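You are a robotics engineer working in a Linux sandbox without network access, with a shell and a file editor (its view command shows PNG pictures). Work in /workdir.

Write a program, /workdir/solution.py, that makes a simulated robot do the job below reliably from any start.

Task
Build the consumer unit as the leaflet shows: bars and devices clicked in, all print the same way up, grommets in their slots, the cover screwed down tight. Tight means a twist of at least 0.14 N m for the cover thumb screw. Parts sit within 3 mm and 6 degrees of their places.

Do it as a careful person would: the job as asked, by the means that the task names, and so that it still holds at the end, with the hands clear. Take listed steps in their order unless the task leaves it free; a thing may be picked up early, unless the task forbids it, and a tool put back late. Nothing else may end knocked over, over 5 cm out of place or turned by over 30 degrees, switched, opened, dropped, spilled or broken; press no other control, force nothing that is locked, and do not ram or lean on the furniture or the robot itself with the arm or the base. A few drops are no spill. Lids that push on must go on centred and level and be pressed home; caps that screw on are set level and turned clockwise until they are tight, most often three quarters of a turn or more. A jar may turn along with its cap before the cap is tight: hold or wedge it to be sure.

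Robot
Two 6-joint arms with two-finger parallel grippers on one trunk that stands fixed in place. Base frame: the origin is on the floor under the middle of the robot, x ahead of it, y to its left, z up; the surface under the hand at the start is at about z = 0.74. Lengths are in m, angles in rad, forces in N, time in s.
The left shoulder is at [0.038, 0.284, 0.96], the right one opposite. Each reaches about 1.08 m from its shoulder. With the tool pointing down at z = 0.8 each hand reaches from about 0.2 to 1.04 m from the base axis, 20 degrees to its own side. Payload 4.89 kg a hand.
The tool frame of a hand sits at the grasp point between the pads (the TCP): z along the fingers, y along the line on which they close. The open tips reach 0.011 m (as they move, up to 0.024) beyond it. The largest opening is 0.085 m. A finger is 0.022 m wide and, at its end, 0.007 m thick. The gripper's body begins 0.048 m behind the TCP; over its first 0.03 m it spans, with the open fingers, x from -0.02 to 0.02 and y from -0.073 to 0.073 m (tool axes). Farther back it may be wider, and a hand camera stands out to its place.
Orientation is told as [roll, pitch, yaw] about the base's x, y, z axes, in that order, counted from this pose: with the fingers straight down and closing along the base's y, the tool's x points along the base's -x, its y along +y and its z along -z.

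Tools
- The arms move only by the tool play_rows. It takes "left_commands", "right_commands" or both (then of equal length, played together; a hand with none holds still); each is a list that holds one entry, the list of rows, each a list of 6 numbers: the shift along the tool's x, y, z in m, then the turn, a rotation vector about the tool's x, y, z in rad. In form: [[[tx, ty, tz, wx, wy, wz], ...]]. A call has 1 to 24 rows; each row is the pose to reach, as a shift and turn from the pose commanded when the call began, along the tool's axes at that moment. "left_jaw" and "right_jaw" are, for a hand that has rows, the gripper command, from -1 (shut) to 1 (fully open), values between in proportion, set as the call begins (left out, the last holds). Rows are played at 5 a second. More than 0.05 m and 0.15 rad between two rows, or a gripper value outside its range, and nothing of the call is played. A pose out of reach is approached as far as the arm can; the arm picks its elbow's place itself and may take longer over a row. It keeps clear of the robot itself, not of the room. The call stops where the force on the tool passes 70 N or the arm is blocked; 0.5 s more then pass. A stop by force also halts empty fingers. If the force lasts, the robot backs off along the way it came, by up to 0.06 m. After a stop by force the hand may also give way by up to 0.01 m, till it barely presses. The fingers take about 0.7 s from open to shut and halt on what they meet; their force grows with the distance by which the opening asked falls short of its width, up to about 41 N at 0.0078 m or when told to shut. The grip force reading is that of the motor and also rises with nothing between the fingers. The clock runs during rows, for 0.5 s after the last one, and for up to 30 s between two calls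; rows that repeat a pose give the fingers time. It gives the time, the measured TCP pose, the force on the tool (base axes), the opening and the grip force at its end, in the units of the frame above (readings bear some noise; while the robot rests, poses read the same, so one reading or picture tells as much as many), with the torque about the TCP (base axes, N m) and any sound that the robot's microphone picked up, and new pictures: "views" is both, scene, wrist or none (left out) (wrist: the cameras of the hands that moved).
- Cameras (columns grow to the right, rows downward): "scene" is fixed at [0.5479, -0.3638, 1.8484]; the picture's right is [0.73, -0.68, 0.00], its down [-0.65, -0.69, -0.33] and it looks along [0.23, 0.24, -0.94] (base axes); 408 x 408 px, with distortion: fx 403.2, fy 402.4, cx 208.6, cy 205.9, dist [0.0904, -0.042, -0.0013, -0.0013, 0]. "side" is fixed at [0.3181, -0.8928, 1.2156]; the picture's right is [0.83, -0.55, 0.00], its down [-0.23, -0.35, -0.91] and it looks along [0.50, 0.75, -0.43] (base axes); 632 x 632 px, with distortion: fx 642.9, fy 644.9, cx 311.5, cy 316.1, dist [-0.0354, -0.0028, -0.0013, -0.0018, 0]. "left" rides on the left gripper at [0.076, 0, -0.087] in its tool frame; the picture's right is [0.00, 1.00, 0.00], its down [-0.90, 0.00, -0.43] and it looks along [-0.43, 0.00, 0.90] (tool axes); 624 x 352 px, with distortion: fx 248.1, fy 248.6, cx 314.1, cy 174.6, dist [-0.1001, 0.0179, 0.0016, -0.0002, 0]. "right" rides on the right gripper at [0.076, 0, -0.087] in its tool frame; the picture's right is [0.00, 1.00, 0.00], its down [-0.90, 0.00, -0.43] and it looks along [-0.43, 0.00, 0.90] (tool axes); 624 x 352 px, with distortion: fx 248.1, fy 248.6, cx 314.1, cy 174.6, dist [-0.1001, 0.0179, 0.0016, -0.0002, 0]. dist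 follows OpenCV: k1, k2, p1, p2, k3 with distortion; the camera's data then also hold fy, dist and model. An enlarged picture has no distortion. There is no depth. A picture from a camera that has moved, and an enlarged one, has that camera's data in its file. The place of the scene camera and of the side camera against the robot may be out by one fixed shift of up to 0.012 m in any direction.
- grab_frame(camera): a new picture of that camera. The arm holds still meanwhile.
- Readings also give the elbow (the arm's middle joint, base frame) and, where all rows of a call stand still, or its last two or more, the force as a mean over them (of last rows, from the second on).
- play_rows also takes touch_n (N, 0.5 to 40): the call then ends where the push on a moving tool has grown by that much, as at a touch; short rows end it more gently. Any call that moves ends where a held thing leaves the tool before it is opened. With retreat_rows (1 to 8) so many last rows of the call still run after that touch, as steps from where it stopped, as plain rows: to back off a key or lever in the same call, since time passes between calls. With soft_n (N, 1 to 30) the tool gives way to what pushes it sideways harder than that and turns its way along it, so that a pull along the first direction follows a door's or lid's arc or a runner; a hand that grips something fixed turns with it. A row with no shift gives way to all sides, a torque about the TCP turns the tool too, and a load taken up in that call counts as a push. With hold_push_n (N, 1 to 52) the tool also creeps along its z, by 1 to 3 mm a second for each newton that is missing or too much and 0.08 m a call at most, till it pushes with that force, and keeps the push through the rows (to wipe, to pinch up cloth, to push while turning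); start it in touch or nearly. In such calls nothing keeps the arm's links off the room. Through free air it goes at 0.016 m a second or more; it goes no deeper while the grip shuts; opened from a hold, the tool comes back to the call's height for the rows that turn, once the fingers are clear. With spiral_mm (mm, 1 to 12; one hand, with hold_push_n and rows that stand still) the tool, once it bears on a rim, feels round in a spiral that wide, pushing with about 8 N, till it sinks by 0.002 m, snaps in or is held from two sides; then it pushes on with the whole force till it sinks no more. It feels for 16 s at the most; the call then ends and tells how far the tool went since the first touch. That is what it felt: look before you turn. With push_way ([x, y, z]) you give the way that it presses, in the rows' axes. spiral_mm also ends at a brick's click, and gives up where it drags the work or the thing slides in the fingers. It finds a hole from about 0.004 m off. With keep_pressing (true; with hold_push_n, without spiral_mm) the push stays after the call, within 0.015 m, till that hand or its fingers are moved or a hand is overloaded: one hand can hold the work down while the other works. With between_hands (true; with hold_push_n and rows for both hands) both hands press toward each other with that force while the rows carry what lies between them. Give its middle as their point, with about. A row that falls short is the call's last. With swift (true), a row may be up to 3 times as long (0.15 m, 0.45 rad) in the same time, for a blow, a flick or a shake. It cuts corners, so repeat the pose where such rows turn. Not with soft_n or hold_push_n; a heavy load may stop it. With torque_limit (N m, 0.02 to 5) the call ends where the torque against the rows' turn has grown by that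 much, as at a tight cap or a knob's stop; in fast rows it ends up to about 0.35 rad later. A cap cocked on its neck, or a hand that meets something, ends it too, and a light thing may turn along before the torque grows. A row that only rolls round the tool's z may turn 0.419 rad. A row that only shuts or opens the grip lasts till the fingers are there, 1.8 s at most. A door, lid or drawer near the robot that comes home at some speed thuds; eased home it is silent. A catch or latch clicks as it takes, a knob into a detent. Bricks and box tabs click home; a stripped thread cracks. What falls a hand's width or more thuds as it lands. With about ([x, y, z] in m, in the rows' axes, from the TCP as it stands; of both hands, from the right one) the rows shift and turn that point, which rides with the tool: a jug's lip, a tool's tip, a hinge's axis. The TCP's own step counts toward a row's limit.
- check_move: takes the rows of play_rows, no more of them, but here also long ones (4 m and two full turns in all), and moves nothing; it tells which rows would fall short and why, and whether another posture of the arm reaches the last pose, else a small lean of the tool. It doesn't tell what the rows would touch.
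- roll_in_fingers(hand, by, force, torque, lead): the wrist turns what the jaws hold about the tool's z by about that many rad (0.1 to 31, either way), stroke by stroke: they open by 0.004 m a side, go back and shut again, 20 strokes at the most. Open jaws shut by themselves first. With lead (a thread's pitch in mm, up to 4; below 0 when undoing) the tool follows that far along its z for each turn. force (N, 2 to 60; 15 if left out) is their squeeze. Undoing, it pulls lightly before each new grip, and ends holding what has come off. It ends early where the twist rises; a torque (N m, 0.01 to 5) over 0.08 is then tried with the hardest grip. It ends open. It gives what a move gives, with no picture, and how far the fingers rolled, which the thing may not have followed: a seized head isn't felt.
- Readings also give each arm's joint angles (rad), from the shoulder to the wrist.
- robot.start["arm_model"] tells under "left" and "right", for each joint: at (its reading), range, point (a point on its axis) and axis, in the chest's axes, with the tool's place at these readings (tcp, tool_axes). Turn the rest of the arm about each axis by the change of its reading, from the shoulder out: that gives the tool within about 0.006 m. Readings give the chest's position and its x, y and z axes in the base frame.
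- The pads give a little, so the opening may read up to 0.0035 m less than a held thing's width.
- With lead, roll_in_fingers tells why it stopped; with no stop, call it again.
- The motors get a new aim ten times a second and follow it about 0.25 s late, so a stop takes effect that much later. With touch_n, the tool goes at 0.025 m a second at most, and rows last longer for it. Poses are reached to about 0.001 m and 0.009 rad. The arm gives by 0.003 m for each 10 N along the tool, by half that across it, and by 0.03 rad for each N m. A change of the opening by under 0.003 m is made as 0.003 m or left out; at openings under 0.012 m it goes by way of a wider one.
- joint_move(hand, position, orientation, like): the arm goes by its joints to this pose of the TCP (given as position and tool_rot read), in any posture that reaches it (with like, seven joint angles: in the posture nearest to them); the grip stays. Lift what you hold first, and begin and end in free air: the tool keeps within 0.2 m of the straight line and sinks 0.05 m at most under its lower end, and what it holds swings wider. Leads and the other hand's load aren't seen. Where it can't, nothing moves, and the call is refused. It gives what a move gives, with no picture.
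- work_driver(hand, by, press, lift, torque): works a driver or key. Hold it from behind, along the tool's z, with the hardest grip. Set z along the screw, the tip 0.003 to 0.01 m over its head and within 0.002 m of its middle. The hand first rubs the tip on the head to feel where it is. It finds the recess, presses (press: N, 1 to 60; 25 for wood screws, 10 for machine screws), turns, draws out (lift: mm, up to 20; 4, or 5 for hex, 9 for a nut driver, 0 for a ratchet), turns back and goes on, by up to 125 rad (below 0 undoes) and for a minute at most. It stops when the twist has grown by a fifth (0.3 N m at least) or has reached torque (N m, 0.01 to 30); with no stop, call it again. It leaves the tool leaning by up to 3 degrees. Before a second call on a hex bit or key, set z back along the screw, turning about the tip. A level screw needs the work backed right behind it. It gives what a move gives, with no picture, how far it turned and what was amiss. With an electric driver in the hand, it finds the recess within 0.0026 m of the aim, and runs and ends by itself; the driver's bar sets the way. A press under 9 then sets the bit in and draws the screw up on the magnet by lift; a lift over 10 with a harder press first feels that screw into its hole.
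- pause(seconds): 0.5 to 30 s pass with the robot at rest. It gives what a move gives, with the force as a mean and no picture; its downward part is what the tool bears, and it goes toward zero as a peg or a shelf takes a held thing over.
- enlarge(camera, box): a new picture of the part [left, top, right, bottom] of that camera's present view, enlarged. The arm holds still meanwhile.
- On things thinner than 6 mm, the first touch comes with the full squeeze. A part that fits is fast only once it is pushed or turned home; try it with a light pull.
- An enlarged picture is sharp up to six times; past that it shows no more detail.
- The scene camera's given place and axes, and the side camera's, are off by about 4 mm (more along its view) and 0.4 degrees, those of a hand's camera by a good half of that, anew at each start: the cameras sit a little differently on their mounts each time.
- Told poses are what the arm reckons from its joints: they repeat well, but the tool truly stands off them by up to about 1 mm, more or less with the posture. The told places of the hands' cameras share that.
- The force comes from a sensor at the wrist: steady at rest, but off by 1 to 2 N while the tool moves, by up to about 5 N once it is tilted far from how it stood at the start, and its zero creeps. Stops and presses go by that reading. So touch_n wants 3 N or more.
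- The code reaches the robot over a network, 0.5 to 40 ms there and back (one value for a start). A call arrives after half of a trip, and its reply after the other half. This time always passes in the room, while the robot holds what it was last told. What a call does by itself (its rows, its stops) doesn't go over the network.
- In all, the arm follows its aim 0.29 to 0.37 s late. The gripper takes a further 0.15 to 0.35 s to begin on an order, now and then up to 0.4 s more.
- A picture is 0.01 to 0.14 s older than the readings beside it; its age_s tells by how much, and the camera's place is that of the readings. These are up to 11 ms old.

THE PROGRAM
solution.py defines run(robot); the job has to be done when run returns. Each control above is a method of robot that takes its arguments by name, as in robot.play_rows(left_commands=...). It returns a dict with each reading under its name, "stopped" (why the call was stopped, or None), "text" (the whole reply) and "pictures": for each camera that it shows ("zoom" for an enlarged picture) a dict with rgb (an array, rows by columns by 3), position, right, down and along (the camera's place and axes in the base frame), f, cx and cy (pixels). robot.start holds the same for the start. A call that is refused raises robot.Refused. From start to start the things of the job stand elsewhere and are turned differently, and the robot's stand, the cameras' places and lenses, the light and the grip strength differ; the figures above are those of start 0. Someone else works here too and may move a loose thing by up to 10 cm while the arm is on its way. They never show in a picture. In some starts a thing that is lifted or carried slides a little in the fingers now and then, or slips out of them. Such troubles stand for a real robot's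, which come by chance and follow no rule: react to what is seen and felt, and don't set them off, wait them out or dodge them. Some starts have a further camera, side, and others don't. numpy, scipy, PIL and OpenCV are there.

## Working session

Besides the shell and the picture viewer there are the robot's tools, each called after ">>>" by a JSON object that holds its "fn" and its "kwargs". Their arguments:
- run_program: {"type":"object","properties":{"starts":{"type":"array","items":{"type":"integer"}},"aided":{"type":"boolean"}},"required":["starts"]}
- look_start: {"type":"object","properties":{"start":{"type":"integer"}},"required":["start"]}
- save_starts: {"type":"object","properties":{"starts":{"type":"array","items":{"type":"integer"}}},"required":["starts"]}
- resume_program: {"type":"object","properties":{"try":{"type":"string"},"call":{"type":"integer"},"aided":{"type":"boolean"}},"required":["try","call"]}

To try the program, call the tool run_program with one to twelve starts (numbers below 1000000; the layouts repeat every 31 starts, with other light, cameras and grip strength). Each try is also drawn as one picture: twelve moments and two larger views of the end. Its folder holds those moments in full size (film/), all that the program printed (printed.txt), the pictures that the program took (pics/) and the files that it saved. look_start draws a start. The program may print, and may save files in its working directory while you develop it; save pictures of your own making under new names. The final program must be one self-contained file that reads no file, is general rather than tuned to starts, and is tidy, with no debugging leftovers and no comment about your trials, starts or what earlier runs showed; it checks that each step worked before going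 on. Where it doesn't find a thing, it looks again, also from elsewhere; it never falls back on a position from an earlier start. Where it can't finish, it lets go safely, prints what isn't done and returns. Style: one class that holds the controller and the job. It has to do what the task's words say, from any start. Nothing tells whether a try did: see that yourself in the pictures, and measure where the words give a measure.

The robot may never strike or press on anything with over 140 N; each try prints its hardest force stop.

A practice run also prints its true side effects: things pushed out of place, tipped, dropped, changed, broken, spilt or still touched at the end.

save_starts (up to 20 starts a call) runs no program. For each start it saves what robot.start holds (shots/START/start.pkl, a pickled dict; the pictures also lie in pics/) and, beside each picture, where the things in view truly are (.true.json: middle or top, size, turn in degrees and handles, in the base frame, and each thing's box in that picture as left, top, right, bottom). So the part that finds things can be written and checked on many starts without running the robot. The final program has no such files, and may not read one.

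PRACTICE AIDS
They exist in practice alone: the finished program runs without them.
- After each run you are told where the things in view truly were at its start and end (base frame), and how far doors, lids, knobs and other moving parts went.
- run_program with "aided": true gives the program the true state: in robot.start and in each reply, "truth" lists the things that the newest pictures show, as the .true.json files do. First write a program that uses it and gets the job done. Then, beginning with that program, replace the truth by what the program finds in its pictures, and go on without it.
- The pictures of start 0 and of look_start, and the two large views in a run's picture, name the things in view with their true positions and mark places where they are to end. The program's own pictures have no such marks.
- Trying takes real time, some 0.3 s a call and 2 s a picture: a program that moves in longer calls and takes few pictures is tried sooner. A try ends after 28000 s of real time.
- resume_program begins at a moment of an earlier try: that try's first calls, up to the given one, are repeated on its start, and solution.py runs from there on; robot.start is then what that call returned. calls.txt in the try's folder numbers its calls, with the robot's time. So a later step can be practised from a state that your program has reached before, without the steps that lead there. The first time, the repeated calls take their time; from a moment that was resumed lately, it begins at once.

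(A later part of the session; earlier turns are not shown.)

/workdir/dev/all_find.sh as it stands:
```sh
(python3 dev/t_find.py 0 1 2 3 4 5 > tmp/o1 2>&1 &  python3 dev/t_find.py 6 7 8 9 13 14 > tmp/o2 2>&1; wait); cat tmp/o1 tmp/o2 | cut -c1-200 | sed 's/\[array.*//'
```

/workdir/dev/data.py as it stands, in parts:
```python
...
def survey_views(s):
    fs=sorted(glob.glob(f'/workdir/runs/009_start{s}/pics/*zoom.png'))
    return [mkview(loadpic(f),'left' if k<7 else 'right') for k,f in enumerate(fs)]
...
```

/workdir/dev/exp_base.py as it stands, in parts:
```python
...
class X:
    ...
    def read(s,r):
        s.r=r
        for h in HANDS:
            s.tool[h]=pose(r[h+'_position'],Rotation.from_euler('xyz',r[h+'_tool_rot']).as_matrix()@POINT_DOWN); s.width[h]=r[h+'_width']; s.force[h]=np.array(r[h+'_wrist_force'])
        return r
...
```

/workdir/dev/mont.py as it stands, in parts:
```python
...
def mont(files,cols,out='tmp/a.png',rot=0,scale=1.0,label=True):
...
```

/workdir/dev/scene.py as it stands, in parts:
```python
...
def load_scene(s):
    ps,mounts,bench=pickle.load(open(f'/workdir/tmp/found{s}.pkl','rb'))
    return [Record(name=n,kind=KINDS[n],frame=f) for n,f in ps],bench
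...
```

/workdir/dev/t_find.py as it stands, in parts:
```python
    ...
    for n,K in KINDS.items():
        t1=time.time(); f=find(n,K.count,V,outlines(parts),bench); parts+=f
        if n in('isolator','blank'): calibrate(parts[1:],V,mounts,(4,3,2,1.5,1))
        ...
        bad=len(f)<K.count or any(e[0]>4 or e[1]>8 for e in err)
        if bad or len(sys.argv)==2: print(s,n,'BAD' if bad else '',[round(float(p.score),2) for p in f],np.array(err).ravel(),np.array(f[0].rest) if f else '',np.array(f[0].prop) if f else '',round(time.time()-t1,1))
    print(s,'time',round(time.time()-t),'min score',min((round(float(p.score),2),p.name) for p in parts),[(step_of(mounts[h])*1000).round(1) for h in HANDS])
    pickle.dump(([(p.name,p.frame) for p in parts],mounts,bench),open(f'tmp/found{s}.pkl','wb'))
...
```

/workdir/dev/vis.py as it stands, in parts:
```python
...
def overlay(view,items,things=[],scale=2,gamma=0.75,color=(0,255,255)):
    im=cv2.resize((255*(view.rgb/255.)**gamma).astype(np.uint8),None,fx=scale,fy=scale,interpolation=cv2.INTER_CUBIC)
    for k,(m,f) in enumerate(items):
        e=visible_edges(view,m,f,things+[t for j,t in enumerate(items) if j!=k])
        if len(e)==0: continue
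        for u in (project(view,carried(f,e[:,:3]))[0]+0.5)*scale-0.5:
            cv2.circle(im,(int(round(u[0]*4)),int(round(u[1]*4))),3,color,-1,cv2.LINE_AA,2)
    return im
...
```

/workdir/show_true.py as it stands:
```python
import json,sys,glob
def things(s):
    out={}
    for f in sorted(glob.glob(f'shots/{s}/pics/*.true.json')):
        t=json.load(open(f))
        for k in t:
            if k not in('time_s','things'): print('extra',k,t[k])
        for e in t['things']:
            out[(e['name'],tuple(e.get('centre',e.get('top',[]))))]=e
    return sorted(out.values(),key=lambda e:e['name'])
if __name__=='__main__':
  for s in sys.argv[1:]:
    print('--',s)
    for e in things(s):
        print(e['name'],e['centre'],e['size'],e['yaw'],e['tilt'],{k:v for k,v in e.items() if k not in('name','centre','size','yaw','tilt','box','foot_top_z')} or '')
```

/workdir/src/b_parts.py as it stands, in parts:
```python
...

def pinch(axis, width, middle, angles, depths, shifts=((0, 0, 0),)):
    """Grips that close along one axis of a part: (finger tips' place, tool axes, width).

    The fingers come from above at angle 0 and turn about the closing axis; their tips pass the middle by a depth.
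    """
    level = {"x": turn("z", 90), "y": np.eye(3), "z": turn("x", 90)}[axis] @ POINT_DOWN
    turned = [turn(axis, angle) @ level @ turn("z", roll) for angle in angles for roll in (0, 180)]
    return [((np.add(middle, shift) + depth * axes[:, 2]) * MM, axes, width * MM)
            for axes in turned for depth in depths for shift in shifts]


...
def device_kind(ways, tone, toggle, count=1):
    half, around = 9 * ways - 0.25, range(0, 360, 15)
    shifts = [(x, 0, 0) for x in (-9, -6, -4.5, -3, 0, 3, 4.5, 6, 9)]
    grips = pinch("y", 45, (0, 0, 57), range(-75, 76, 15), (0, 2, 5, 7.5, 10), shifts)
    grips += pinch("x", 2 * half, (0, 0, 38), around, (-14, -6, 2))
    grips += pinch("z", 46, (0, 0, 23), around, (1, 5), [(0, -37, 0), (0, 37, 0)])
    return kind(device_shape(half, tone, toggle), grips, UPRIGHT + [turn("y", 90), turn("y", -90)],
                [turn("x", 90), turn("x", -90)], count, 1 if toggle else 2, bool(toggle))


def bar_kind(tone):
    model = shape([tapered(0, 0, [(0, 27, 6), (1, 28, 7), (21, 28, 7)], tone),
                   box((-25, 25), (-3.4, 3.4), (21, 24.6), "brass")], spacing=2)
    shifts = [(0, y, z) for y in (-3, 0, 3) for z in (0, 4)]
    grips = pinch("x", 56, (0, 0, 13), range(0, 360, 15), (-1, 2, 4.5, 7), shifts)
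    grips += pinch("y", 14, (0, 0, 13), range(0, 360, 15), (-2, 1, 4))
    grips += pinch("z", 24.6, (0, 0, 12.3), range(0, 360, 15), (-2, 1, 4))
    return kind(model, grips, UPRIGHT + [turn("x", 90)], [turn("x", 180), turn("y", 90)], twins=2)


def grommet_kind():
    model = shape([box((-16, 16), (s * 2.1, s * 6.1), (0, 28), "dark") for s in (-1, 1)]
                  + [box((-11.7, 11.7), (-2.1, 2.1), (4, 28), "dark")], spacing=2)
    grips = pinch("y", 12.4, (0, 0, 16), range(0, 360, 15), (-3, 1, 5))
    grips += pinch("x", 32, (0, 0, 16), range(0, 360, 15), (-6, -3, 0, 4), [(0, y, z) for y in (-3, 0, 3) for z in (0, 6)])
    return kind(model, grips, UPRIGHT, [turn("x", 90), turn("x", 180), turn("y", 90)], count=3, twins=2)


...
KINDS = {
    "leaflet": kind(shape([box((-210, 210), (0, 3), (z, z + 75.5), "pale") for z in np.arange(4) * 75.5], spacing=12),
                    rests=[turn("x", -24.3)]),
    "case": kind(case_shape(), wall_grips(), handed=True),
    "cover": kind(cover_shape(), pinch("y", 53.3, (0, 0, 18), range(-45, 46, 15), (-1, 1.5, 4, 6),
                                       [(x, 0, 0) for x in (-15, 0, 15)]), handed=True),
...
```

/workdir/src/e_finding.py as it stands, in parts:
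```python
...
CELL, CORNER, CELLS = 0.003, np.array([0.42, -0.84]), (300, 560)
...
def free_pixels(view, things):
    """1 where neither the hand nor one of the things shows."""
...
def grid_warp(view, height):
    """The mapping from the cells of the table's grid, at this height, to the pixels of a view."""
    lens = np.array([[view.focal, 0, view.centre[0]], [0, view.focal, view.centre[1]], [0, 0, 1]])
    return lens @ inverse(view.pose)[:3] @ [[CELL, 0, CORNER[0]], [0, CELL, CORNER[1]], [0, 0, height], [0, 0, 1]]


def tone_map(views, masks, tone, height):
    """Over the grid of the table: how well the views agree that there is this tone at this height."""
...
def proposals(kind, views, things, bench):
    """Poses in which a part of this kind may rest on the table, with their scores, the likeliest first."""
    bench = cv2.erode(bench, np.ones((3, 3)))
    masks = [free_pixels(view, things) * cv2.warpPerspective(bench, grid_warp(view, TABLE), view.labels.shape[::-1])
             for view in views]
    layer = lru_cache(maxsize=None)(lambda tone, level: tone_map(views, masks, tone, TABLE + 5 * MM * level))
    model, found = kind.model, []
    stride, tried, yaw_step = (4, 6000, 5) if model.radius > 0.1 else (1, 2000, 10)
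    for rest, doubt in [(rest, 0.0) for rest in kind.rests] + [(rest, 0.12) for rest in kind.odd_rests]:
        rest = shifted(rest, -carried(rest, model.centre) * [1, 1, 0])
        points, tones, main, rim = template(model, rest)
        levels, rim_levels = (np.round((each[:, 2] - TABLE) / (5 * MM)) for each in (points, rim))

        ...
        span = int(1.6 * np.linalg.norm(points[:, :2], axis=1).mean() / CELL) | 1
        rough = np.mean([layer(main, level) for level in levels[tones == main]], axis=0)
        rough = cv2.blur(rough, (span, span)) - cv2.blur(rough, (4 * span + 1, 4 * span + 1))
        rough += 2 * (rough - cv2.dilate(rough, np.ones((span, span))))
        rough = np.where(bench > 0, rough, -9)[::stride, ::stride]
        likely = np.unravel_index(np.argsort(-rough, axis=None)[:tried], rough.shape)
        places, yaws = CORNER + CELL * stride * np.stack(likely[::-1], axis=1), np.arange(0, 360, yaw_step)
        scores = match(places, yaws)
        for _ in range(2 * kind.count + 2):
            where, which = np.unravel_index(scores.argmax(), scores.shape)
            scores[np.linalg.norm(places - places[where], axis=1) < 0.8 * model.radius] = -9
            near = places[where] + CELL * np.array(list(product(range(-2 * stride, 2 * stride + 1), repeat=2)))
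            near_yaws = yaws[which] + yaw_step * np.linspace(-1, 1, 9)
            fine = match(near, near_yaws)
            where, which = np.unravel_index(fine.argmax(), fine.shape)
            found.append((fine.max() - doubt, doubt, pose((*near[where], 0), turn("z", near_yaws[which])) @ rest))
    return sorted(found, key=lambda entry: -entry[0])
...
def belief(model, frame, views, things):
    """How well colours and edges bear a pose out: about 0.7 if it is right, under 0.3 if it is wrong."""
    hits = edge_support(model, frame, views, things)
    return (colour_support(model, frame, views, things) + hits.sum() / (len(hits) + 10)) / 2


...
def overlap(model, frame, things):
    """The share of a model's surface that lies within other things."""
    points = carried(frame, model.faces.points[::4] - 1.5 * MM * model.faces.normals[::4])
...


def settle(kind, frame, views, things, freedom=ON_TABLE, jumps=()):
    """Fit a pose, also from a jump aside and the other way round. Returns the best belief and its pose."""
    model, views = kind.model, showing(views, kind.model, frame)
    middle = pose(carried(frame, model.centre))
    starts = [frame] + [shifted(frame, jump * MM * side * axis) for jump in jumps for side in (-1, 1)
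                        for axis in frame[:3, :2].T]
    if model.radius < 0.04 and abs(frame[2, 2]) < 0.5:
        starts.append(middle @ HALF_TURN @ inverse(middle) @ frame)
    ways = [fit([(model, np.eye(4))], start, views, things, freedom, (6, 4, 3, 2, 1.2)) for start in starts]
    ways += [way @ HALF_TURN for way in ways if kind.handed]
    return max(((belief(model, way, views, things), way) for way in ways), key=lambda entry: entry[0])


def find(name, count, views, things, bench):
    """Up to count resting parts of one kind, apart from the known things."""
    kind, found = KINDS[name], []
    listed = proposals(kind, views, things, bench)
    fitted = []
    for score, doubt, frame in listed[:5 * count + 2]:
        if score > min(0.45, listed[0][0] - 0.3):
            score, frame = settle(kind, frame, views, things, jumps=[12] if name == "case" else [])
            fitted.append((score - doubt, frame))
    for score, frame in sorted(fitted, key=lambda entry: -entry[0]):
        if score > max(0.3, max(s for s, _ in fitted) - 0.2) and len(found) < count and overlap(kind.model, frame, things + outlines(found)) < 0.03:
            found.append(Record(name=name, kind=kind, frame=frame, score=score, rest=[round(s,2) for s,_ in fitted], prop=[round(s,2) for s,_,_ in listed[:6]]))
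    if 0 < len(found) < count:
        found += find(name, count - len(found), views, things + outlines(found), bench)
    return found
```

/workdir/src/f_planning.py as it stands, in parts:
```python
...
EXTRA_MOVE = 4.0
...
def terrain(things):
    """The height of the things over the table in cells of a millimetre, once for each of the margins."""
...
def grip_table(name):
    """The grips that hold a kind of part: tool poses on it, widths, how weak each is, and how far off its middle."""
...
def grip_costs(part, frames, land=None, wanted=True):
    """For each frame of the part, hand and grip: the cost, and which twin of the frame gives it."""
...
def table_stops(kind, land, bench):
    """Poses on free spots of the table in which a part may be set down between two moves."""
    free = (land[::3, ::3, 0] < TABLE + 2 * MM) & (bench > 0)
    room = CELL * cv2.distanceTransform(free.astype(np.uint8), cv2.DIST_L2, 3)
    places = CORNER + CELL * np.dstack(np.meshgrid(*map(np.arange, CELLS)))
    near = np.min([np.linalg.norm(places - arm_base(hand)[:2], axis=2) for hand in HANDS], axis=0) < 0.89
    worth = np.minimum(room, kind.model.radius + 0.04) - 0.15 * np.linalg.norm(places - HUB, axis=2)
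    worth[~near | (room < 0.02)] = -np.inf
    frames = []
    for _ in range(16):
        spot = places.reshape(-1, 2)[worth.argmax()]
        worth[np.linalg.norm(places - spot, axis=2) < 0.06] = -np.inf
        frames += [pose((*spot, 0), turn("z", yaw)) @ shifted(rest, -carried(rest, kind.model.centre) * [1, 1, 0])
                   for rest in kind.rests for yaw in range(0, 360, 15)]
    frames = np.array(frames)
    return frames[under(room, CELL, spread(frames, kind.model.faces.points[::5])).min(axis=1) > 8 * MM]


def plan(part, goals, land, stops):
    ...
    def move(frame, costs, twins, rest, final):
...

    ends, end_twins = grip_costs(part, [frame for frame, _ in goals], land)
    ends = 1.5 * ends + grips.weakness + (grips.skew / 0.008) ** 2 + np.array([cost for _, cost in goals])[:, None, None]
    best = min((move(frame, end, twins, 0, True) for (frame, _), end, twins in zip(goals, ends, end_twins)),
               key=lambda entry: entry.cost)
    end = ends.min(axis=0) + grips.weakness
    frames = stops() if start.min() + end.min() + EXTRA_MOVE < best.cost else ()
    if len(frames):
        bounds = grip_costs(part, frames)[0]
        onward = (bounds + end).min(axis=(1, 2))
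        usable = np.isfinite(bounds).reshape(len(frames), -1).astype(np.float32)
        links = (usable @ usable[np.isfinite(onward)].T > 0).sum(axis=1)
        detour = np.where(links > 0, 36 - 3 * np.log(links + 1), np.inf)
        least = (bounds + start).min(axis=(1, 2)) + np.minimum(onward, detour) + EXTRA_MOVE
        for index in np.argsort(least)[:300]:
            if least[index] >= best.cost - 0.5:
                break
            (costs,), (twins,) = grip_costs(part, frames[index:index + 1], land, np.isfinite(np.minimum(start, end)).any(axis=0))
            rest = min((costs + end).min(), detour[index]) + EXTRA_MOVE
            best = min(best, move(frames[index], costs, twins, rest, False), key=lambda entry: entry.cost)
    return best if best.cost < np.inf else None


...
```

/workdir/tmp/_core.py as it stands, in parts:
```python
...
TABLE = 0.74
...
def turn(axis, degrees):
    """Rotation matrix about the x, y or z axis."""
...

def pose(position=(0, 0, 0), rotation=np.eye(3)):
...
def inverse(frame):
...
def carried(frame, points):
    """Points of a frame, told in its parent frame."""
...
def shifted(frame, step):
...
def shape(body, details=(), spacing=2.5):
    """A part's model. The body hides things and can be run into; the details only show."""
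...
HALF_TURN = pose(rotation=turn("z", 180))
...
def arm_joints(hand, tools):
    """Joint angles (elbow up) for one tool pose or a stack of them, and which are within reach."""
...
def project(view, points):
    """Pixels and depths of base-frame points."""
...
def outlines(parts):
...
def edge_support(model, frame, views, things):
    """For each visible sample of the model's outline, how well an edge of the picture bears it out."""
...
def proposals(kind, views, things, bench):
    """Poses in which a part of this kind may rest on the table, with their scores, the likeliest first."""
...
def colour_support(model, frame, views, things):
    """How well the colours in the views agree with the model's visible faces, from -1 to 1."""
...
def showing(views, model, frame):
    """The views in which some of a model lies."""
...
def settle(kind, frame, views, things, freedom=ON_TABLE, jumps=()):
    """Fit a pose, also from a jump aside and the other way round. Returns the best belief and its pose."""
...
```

```bash
cd /workdir && python3 - <<'EOF'
p='src/f_planning.py'; s=open(p).read()
a=s.index("        onward = (bounds + end)"); b=s.index("    return best if best.cost")
s=s[:a]+'''        onward = (bounds + end).min(axis=(1, 2))
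        end = np.minimum(end, (bounds + onward[:, None, None]).min(axis=0) + grips.weakness + 2 * EXTRA_MOVE)
        least = (bounds + start).min(axis=(1, 2)) + (bounds + end).min(axis=(1, 2)) + EXTRA_MOVE
        for index in np.argsort(least)[:400]:
            if least[index] >= best.cost - 0.5:
                break
            (costs,), (twins,) = grip_costs(part, frames[index:index + 1], land, np.minimum(start, end).min(axis=0) < best.cost - EXTRA_MOVE)
            best = min(best, move(frames[index], costs, twins, (costs + end).min() + EXTRA_MOVE, False),
                       key=lambda entry: entry.cost)
'''+s[b:]
s=s.replace("for yaw in range(0, 360, 15)]\n    frames = np.array","for yaw in range(0, 360, 20)]\n    frames = np.array")
open(p,'w').write(s)
p='src/b_parts.py'; s=open(p).read()
s=s.replace("def pinch(axis, width, middle, angles, depths, shifts=((0, 0, 0),)):","def pinch(axis, width, middle, angles, depths, shifts=((0, 0, 0),), rolls=(0, 180)):")
s=s.replace("for angle in angles for roll in (0, 180)]","for angle in angles for roll in rolls]")
s=s.replace('''    shifts = [(0, y, z) for y in (-3, 0, 3) for z in (0, 4)]
    grips = pinch("x", 56, (0, 0, 13), range(0, 360, 15), (-1, 2, 4.5, 7), shifts)
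    grips += pinch("y", 14, (0, 0, 13), range(0, 360, 15), (-2, 1, 4))
    grips += pinch("z", 24.6, (0, 0, 12.3), range(0, 360, 15), (-2, 1, 4))
''','''    shifts = [(0, y, z) for y in (-3, 0, 3) for z in (0, 3)]
    grips = pinch("x", 56, (0, 0, 13), range(0, 360, 15), (-1, 1, 3, 5), shifts, rolls=[0])
    grips += pinch("y", 14, (0, 0, 13), range(0, 360, 15), (-2, 1, 4), rolls=[0])
    grips += pinch("z", 24.6, (0, 0, 12.3), range(0, 180, 15), (-2, 1, 4))
''')
s=s.replace('''    grips = pinch("y", 12.4, (0, 0, 16), range(0, 360, 15), (-3, 1, 5))
    grips += pinch("x", 32, (0, 0, 16), range(0, 360, 15), (-6, -3, 0, 4), [(0, y, z) for y in (-3, 0, 3) for z in (0, 6)])
''','''    shifts = [(0, y, z) for y in (-3, 0, 3) for z in (0, 6)]
    grips = pinch("y", 12.4, (0, 0, 16), range(0, 360, 15), (-3, 1, 5), rolls=[0])
    grips += pinch("x", 32, (0, 0, 16), range(0, 360, 15), (-6, -3, 0, 4), shifts, rolls=[0])
''')
open(p,'w').write(s)
EOF
cat > tmp/t.py <<'EOF'
import sys; sys.path.insert(0,'dev')
from scene import *
P,bench=load_scene(13)
p=[p for p in P if p.name=='RCD'][0]; p.shunned=[]; print(p.frame)
land=terrain(outlines([q for q in P if q is not p]))
for L in (None,land):
    c,t=grip_costs(p,[p.frame],L); g=grip_table('RCD')
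    print([(h,round(g.widths[i],3),round(np.degrees(np.arccos(-(p.frame@g.tools[i])[2,2]))),round(c[0,h,i],1)) for h,i in zip(*np.nonzero(np.isfinite(c[0])))][:30])
T=p.frame@g.tools; ok=(abs(T[:,2,1])<.25)&(T[:,2,2]<-.2); q,r=arm_joints('right',T[ok]); print(sorted(set((round(w*1000),round(np.degrees(np.arccos(-a))),bool(b)) for w,a,b in zip(g.widths[ok],T[ok][:,2,2],r))))
EOF
python3 tmp/t.py | sed 's/np.float64//g;s/np.int64//g'; (python3 dev/t_plan.py 1 5 > tmp/o1 2>&1 &  python3 dev/t_plan.py 13 > tmp/o2 2>&1; wait); cat tmp/o1 tmp/o2
```

```text
[[-0.     -0.0877 -0.9961  1.0489]
 [ 0.      0.9961 -0.0877 -0.3343]
 [ 1.     -0.     -0.      0.7578]
 [ 0.      0.      0.      1.    ]]
[((1), (0.045), 45, (1.8)), ((1), (0.045), 45, (1.8)), ((1), (0.045), 45, (1.8)), ((1), (0.045), 45, (1.8)), ((1), (0.045), 45, (1.8)), ((1), (0.045), 45, (1.8)), ((1), (0.045), 45, (1.8)), ((1), (0.045), 45, (1.8)), ((1), (0.045), 45, (1.8))]
[]
[(45, 45, False), (45, 45, True), (45, 60, False), (45, 60, True), (45, 75, False), (45, 75, True), (46, 0, False), (46, 15, False), (46, 30, False), (46, 45, False), (46, 60, False), (46, 75, False)]
1 18 blue bar r56[0>0]20 l56[-30>60]12 l56[15>15]3|green ba r56[-30>60]12 r56[15>15]3|grommet l12[0>0]2|grommet l12[0>0]2|grommet l12[0>0]2|isolator r46[-15>-15]10 r45[60>-30]4|RCD r45[-45>45]5|red r45[15>15]4|yellow r45[15>15]4|blue r45[15>15]4|blue r45[0>0]3|green r45[0>0]2|green r45[0>0]2|blank r45[60>-30]6|blank r45[60>-30]6|cover l53[0>0]3
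5 18 blue bar r56[0>0]20 l56[-30>60]11 l56[0>0]2|green ba r56[0>0]20 l56[-30>60]12 l56[15>15]3|grommet l12[0>0]2|grommet l12[0>0]2|grommet l12[0>0]2|isolator r46[0>0]9 l45[60>-30]4|RCD r45[-45>45]6|red r45[30>30]7|yellow r45[30>30]5|blue l45[15>15]4|blue r45[30>30]4|green l45[15>15]4|green r45[15>15]4|blank r45[60>-30]6|blank r45[60>-30]6|cover l53[0>0]6
13 33 blue bar r25[0>0]20 r56[-30>60]11 r56[0>0]2|green ba l25[0>0]19 l56[-30>60]11 l56[0>0]2|grommet r12[30>30]4|grommet l12[0>0]11 r12[45>45]6|grommet l32[-15>-15]11s|isolator l45[-45>45]5|RCD NONE|red r18[0>0]2|yellow r45[15>15]4|blue r45[15>15]4|blue r45[15>15]4|green l45[0>0]3|green r18[0>0]7 l45[0>0]3|blank r46[0>0]11 l45[60>-30]6|blank r46[0>0]11 l45[60>-30]6|cover l53[0>0]6
```

```bash
cd /workdir && python3 - <<'EOF'
p='src/b_parts.py'; s=open(p).read()
s=s.replace('''    grips = pinch("y", 45, (0, 0, 57), range(-75, 76, 15), (0, 2, 5, 7.5, 10), shifts)
''','''    grips = pinch("y", 45, (0, 0, 57), range(-45, 46, 15), (-1, 0.5, 2, 5, 7.5, 9), shifts)
    grips += pinch("y", 45, (0, 0, 61), (-105, -90, -75, -60, 60, 75, 90, 105), (0, 3, 6), shifts[1::3])
''')
open(p,'w').write(s)
EOF
cat > tmp/t.py <<'EOF'
import sys; sys.path.insert(0,'dev')
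from data import *
from scene import *
ims=[]
for s in (0,1,3,8,13):
    V=survey_views(s); P,b=load_scene(s); mounts=pickle.load(open(f'tmp/found{s}.pkl','rb'))[1]
    for v in V: v.pose=v.told@mounts[v.hand]
    th=outlines([p for p in P if p.name!='screw']); K=KINDS['screw']
    print(s,[p.frame[:2,3].round(2) for p in P if p.name=='screw'])
    for sc,d,f in proposals(K,V,th,b)[:6]:
        bl,g=settle(K,f,V,th); W=showing(V,K.model,g); h=edge_support(K.model,g,W,th)
        print('   ',round(sc,2),d,g[:2,3].round(3),round(bl,2),round(colour_support(K.model,g,W,th),2),round(h.mean(),2) if len(h) else 0,len(h),len(W))
EOF
python3 tmp/t.py
```

```text
0 [array([0.63, 0.16]), array([1.14, 0.22])]
    0.6 0.0 [0.633 0.162] 0.7 0.58 0.84 321 5
    0.59 0.0 [1.14  0.167] 0.47 0.68 0.29 76 2
    0.59 0.0 [1.16  0.222] 0.49 0.79 0.21 71 2
    0.55 0.0 [0.695 0.001] 0.32 0.27 0.37 306 5
    0.55 0.12 [0.634 0.168] 0.4 0.36 0.46 332 5
    0.52 0.0 [1.025 0.188] 0.25 0.29 0.22 119 3
1 [array([0.63, 0.24]), array([1.14, 0.18])]
    0.69 0.0 [0.634 0.24 ] 0.7 0.64 0.79 341 5
    0.64 0.0 [1.146 0.204] 0.44 0.73 0.18 63 2
    0.63 0.12 [0.638 0.235] 0.38 0.35 0.44 335 5
    0.57 0.0 [1.091 0.196] 0.45 0.78 0.13 72 2
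    0.57 0.0 [1.077 0.192] 0.46 0.77 0.18 79 2
    0.55 0.0 [1.138 0.178] 0.49 0.75 0.26 67 2
3 [array([0.7 , 0.17]), array([1.12, 0.31])]
    0.77 0.0 [ 1.051 -0.094] 0.34 0.5 0.19 224 4
    0.77 0.0 [0.701 0.173] 0.73 0.66 0.82 364 5
    0.7 0.0 [1.111 0.31 ] 0.45 0.77 0.13 117 3
    0.68 0.0 [1.092 0.317] 0.46 0.74 0.19 139 3
    0.65 0.0 [1.126 0.313] 0.47 0.79 0.13 91 2
    0.62 0.12 [0.669 0.46 ] 0.39 0.34 0.46 288 4
8 [array([0.71, 0.11]), array([ 0.85, -0.12])]
    0.74 0.0 [0.705 0.112] 0.73 0.68 0.81 281 4
    0.65 0.0 [ 0.991 -0.021] 0.39 0.68 0.12 84 3
    0.64 0.12 [ 0.88  -0.115] 0.41 0.68 0.15 229 6
    0.64 0.12 [0.71  0.116] 0.42 0.46 0.47 302 4
    0.62 0.12 [ 0.858 -0.118] 0.47 0.82 0.12 334 6
    0.61 0.0 [ 0.849 -0.118] 0.41 0.64 0.18 353 6
13 [array([0.63, 0.29])]
    0.64 0.0 [0.63  0.287] 0.73 0.67 0.82 445 6
    0.64 0.12 [0.629 0.281] 0.45 0.45 0.45 447 6
    0.57 0.0 [ 1.086 -0.129] 0.34 0.57 0.11 77 4
    0.54 0.0 [1.13  0.215] 0.43 0.62 0.28 69 2
    0.54 0.0 [ 1.035 -0.184] 0.28 0.49 0.08 65 3
    0.51 0.0 [ 1.096 -0.134] 0.29 0.52 0.06 80 4
```

```bash
cd /workdir && cat dev/lab.py | head -8; cat > tmp/t.py <<'EOF'
import sys; sys.path.insert(0,'dev')
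from data import *
from scene import *
PAL=np.array([(190,140,90),(255,220,160),(90,60,30),(255,255,255),(140,140,140),(0,0,0),(255,0,0),(255,255,0),(0,0,255),(0,255,0)],np.uint8)
ims=[]
for s,px in ((0,(102,166)),(1,(503,292)),(13,(103,38))):
    V=survey_views(s); P,b=load_scene(s); mounts=pickle.load(open(f'tmp/found{s}.pkl','rb'))[1]
    for v in V: v.pose=v.told@mounts[v.hand]
    v=V[1]; ray=v.pose[:3,:3]@np.r_[(np.array(px)-v.centre)/v.focal,1]; X=v.pose[:3,3]+ray*(0.75-v.pose[2,3])/ray[2]
    th=outlines([p for p in P if p.name!='screw']); K=KINDS['screw']
    res=[]
    for yaw in range(0,360,30):
        r=K.rests[0]; f=pose((X[0],X[1],0),turn('z',yaw))@shifted(r,-carried(r,[0,0,.004])*[1,1,0]); res.append(settle(K,f,V,th))
    bl,g=max(res,key=lambda e:e[0]); print(s,X,np.round([r[0] for r in res],2))
    for v in showing(V,K.model,g)[:5]:
        u=project(v,X[None])[0][0].round().astype(int); u=np.clip(u,25,[598,324])
        o=overlay(v,[(K.model,g)],th,scale=4)[4*u[1]-100:4*u[1]+100,4*u[0]-100:4*u[0]+100]
        ims+=[o,cv2.resize(PAL[v.labels[u[1]-25:u[1]+25,u[0]-25:u[0]+25]],(200,200),interpolation=0)]
mont(ims,10)
EOF
python3 tmp/t.py
```

```text
import sys,time; sys.path.insert(0,'dev')
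from data import *
PAL=np.array([(150,100,60),(255,170,90),(70,40,20),(255,255,255),(140,140,140),(0,0,0),(255,0,0),(255,255,0),(0,60,255),(0,200,0)],np.uint8)
if __name__=='__main__':
    s=int(sys.argv[1]); V=survey_views(s); ids=list(map(int,sys.argv[2:]))
    mont([V[i].rgb for i in ids]+[PAL[V[i].labels] for i in ids],len(ids))
0 [0.7019 0.0022 0.75  ] [0.32 0.33 0.3  0.31 0.26 0.59 0.52 0.26 0.16 0.15 0.21 0.39]
1 [0.7203 0.4711 0.75  ] [0.32 0.36 0.27 0.32 0.31 0.47 0.36 0.24 0.25 0.19 0.58 0.64]
13 [ 0.583  -0.0093  0.75  ] [0.51 0.69 0.72 0.45 0.39 0.39 0.39 0.38 0.51 0.36 0.46 0.51]
```

View /workdir/tmp/a.png

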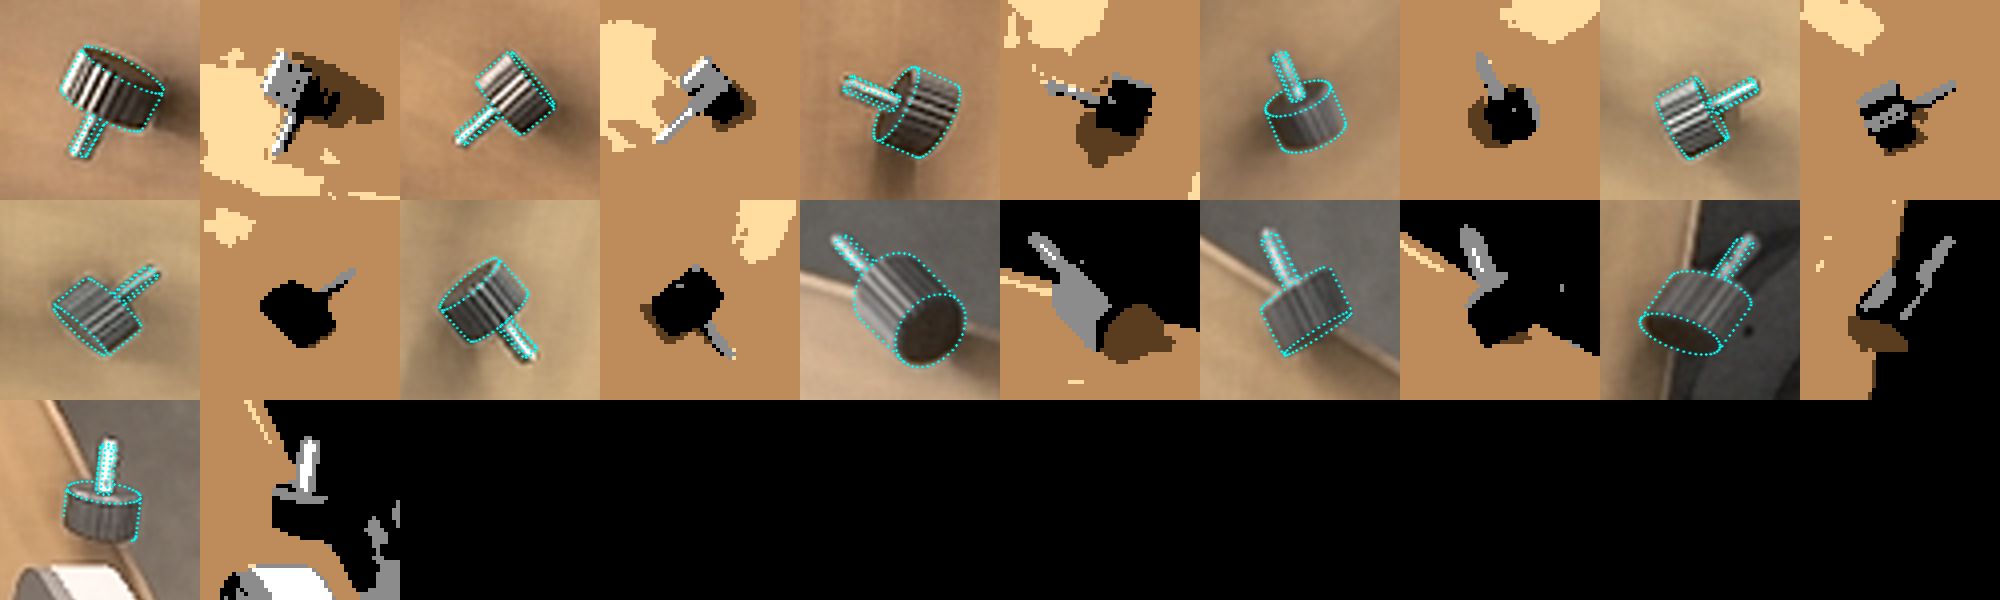

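```bash
cd /workdir && python3 - <<'EOF'
p='src/e_finding.py'; s=open(p).read()
s=s.replace('''    """How well colours and edges bear a pose out: about 0.7 if it is right, under 0.3 if it is wrong."""
    hits = edge_support(model, frame, views, things)
    return (colour_support(model, frame, views, things) + hits.sum() / (len(hits) + 10)) / 2''','''    """How well colours and edges bear a pose out: about 0.7 if it is right, under 0.45 if it is wrong."""
    hits = edge_support(model, frame, views, things)
    return 0.35 * colour_support(model, frame, views, things) + 0.65 * hits.sum() / (len(hits) + 10)''')
s=s.replace('''    if model.radius < 0.04 and abs(frame[2, 2]) < 0.5:
        starts.append(middle @ HALF_TURN @ inverse(middle) @ frame)
''','''    if model.radius < 0.04 and abs(frame[2, 2]) < 0.5:
        starts += [middle @ pose(rotation=turn("z", yaw)) @ inverse(middle) @ frame
                   for yaw in ((60, 120, 180, 240, 300) if model.radius < 0.02 else (180,))]
''')
s=s.replace("for _ in range(2 * kind.count + 2):","for _ in range(2 * kind.count + (8 if model.radius < 0.02 and not doubt else 2)):")
a=s.index("def find(")
s=s[:a]+'''def find(name, count, views, things, bench):
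    """The poses of up to count resting parts of one kind, apart from the known things."""
    kind, fitted, found = KINDS[name], [], []
    listed = proposals(kind, views, things, bench)
    for score, doubt, frame in listed[:6 * kind.count + 2]:
        if score > min(0.4, listed[0][0] - 0.3) and sum(score > 0.68 for score, _ in fitted) < 3 * count:
            score, frame = settle(kind, frame, views, things, jumps=[12] if name == "case" else [])
            fitted.append((score - doubt, frame))
    for score, frame in sorted(fitted, key=lambda entry: -entry[0]):
        others = things + [(kind.model, place) for place in found]
        if score > (0.3 if kind.model.radius > 0.1 else 0.48) and len(found) < count and overlap(kind.model, frame, others) < 0.03:
            found.append(frame)
    if 0 < len(found) < count:
        found += find(name, count - len(found), views, things + [(kind.model, place) for place in found], bench)
    return found
'''
s=s.replace("    bench = cv2.erode(bench, np.ones((3, 3)))\n    masks = [free_pixels(view, things) * cv2.warpPerspective(bench, grid_warp(view, TABLE), view.labels.shape[::-1])\n             for view in views]","    masks = [free_pixels(view, things) * cv2.warpPerspective(bench, grid_warp(view, TABLE), view.labels.shape[::-1])\n             for view in views]")
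open(p,'w').write(s)
p='dev/t_find.py'; s=open(p).read()
s=s.replace("f=find(n,K.count,V,outlines(parts),bench); parts+=f","f=[Record(name=n,kind=K,frame=F) for F in find(n,K.count,V,outlines(parts),bench)]; parts+=f")
s=s.replace(",np.array(f[0].rest) if f else '',np.array(f[0].prop) if f else ''","")
s=s.replace("'min score',min((round(float(p.score),2),p.name) for p in parts)","'min score',sorted((round(float(p.score),2),p.name) for p in parts)[:3]")
open(p,'w').write(s)
EOF
bash dev/all_find.sh
```

```text
0 screw BAD [0.74] [] 14.8
0 time 58 min score [(0.65, 'isolator'), (0.69, 'blue bar'), (0.69, 'grommet')] 
1 time 51 min score [(0.67, 'leaflet'), (0.67, 'screw'), (0.68, 'blank')] 
2 time 47 min score [(0.6, 'grommet'), (0.69, 'isolator'), (0.69, 'leaflet')] 
3 screw BAD [0.75] [] 15.5
3 time 54 min score [(0.72, 'grommet'), (0.73, 'green breaker'), (0.73, 'leaflet')] 
4 time 54 min score [(0.68, 'screw'), (0.72, 'leaflet'), (0.73, 'screw')] 
5 RCD BAD [0.79] [4.6 7. ] 7.4
5 time 42 min score [(0.53, 'leaflet'), (0.64, 'grommet'), (0.67, 'screw')] 
6 time 49 min score [(0.66, 'isolator'), (0.68, 'green breaker'), (0.68, 'screw')] 
7 time 45 min score [(0.61, 'isolator'), (0.63, 'screw'), (0.64, 'grommet')] 
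8 time 51 min score [(0.6, 'leaflet'), (0.7, 'blank'), (0.7, 'screw')] 
9 time 50 min score [(0.7, 'leaflet'), (0.73, 'screw'), (0.74, 'green bar')] 
13 screw BAD [0.74] [] 12.6
13 time 53 min score [(0.7, 'leaflet'), (0.71, 'grommet'), (0.71, 'grommet')] 
14 time 48 min score [(0.63, 'green breaker'), (0.66, 'yellow breaker'), (0.68, 'blank')] 
```

```bash
cd /workdir && sed -i 's/    middle = pose(carried(frame, model.centre))\n//' src/e_finding.py && python3 - <<'EOF'
p='src/e_finding.py'; s=open(p).read()
s=s.replace("    middle = pose(carried(frame, model.centre))\n","    middle = pose(carried(frame, model.faces.points.mean(axis=0)))\n")
open(p,'w').write(s)
EOF
cat > tmp/t.py <<'EOF'
import sys; sys.path.insert(0,'dev')
from data import *
from scene import *
ims=[]
for s in (0,3,13):
    V=survey_views(s); P,b=load_scene(s); mounts=pickle.load(open(f'tmp/found{s}.pkl','rb'))[1]
    for v in V: v.pose=v.told@mounts[v.hand]
    th=outlines([p for p in P if p.name!='screw']); K=KINDS['screw']
    print(s,[f[:2,3].round(2) for f in find('screw',2,V,th,b)])
    masks=[free_pixels(view, th) * cv2.warpPerspective(b, grid_warp(view, TABLE), view.labels.shape[::-1]) for view in V]
    m=tone_map(V,masks,'knurled',TABLE+.015); im=np.dstack([np.clip(128+127*m,0,255).astype(np.uint8)]*3).copy()
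    for sc,d,f in proposals(K,V,th,b):
        c=((f[:2,3]-CORNER)/CELL).astype(int); cv2.circle(im,(int(c[0]),int(c[1])),7,(255,0,0) if d==0 else (0,0,255))
    ims.append(cv2.resize(im[60:500,30:],None,fx=2,fy=2))
mont(ims,3)
EOF
python3 tmp/t.py
```

```text
0 [array([0.63, 0.16]), array([0.7, 0. ])]
3 [array([0.7 , 0.17]), array([0.67, 0.46])]
13 [array([0.63, 0.29]), array([ 0.59, -0.  ])]
```

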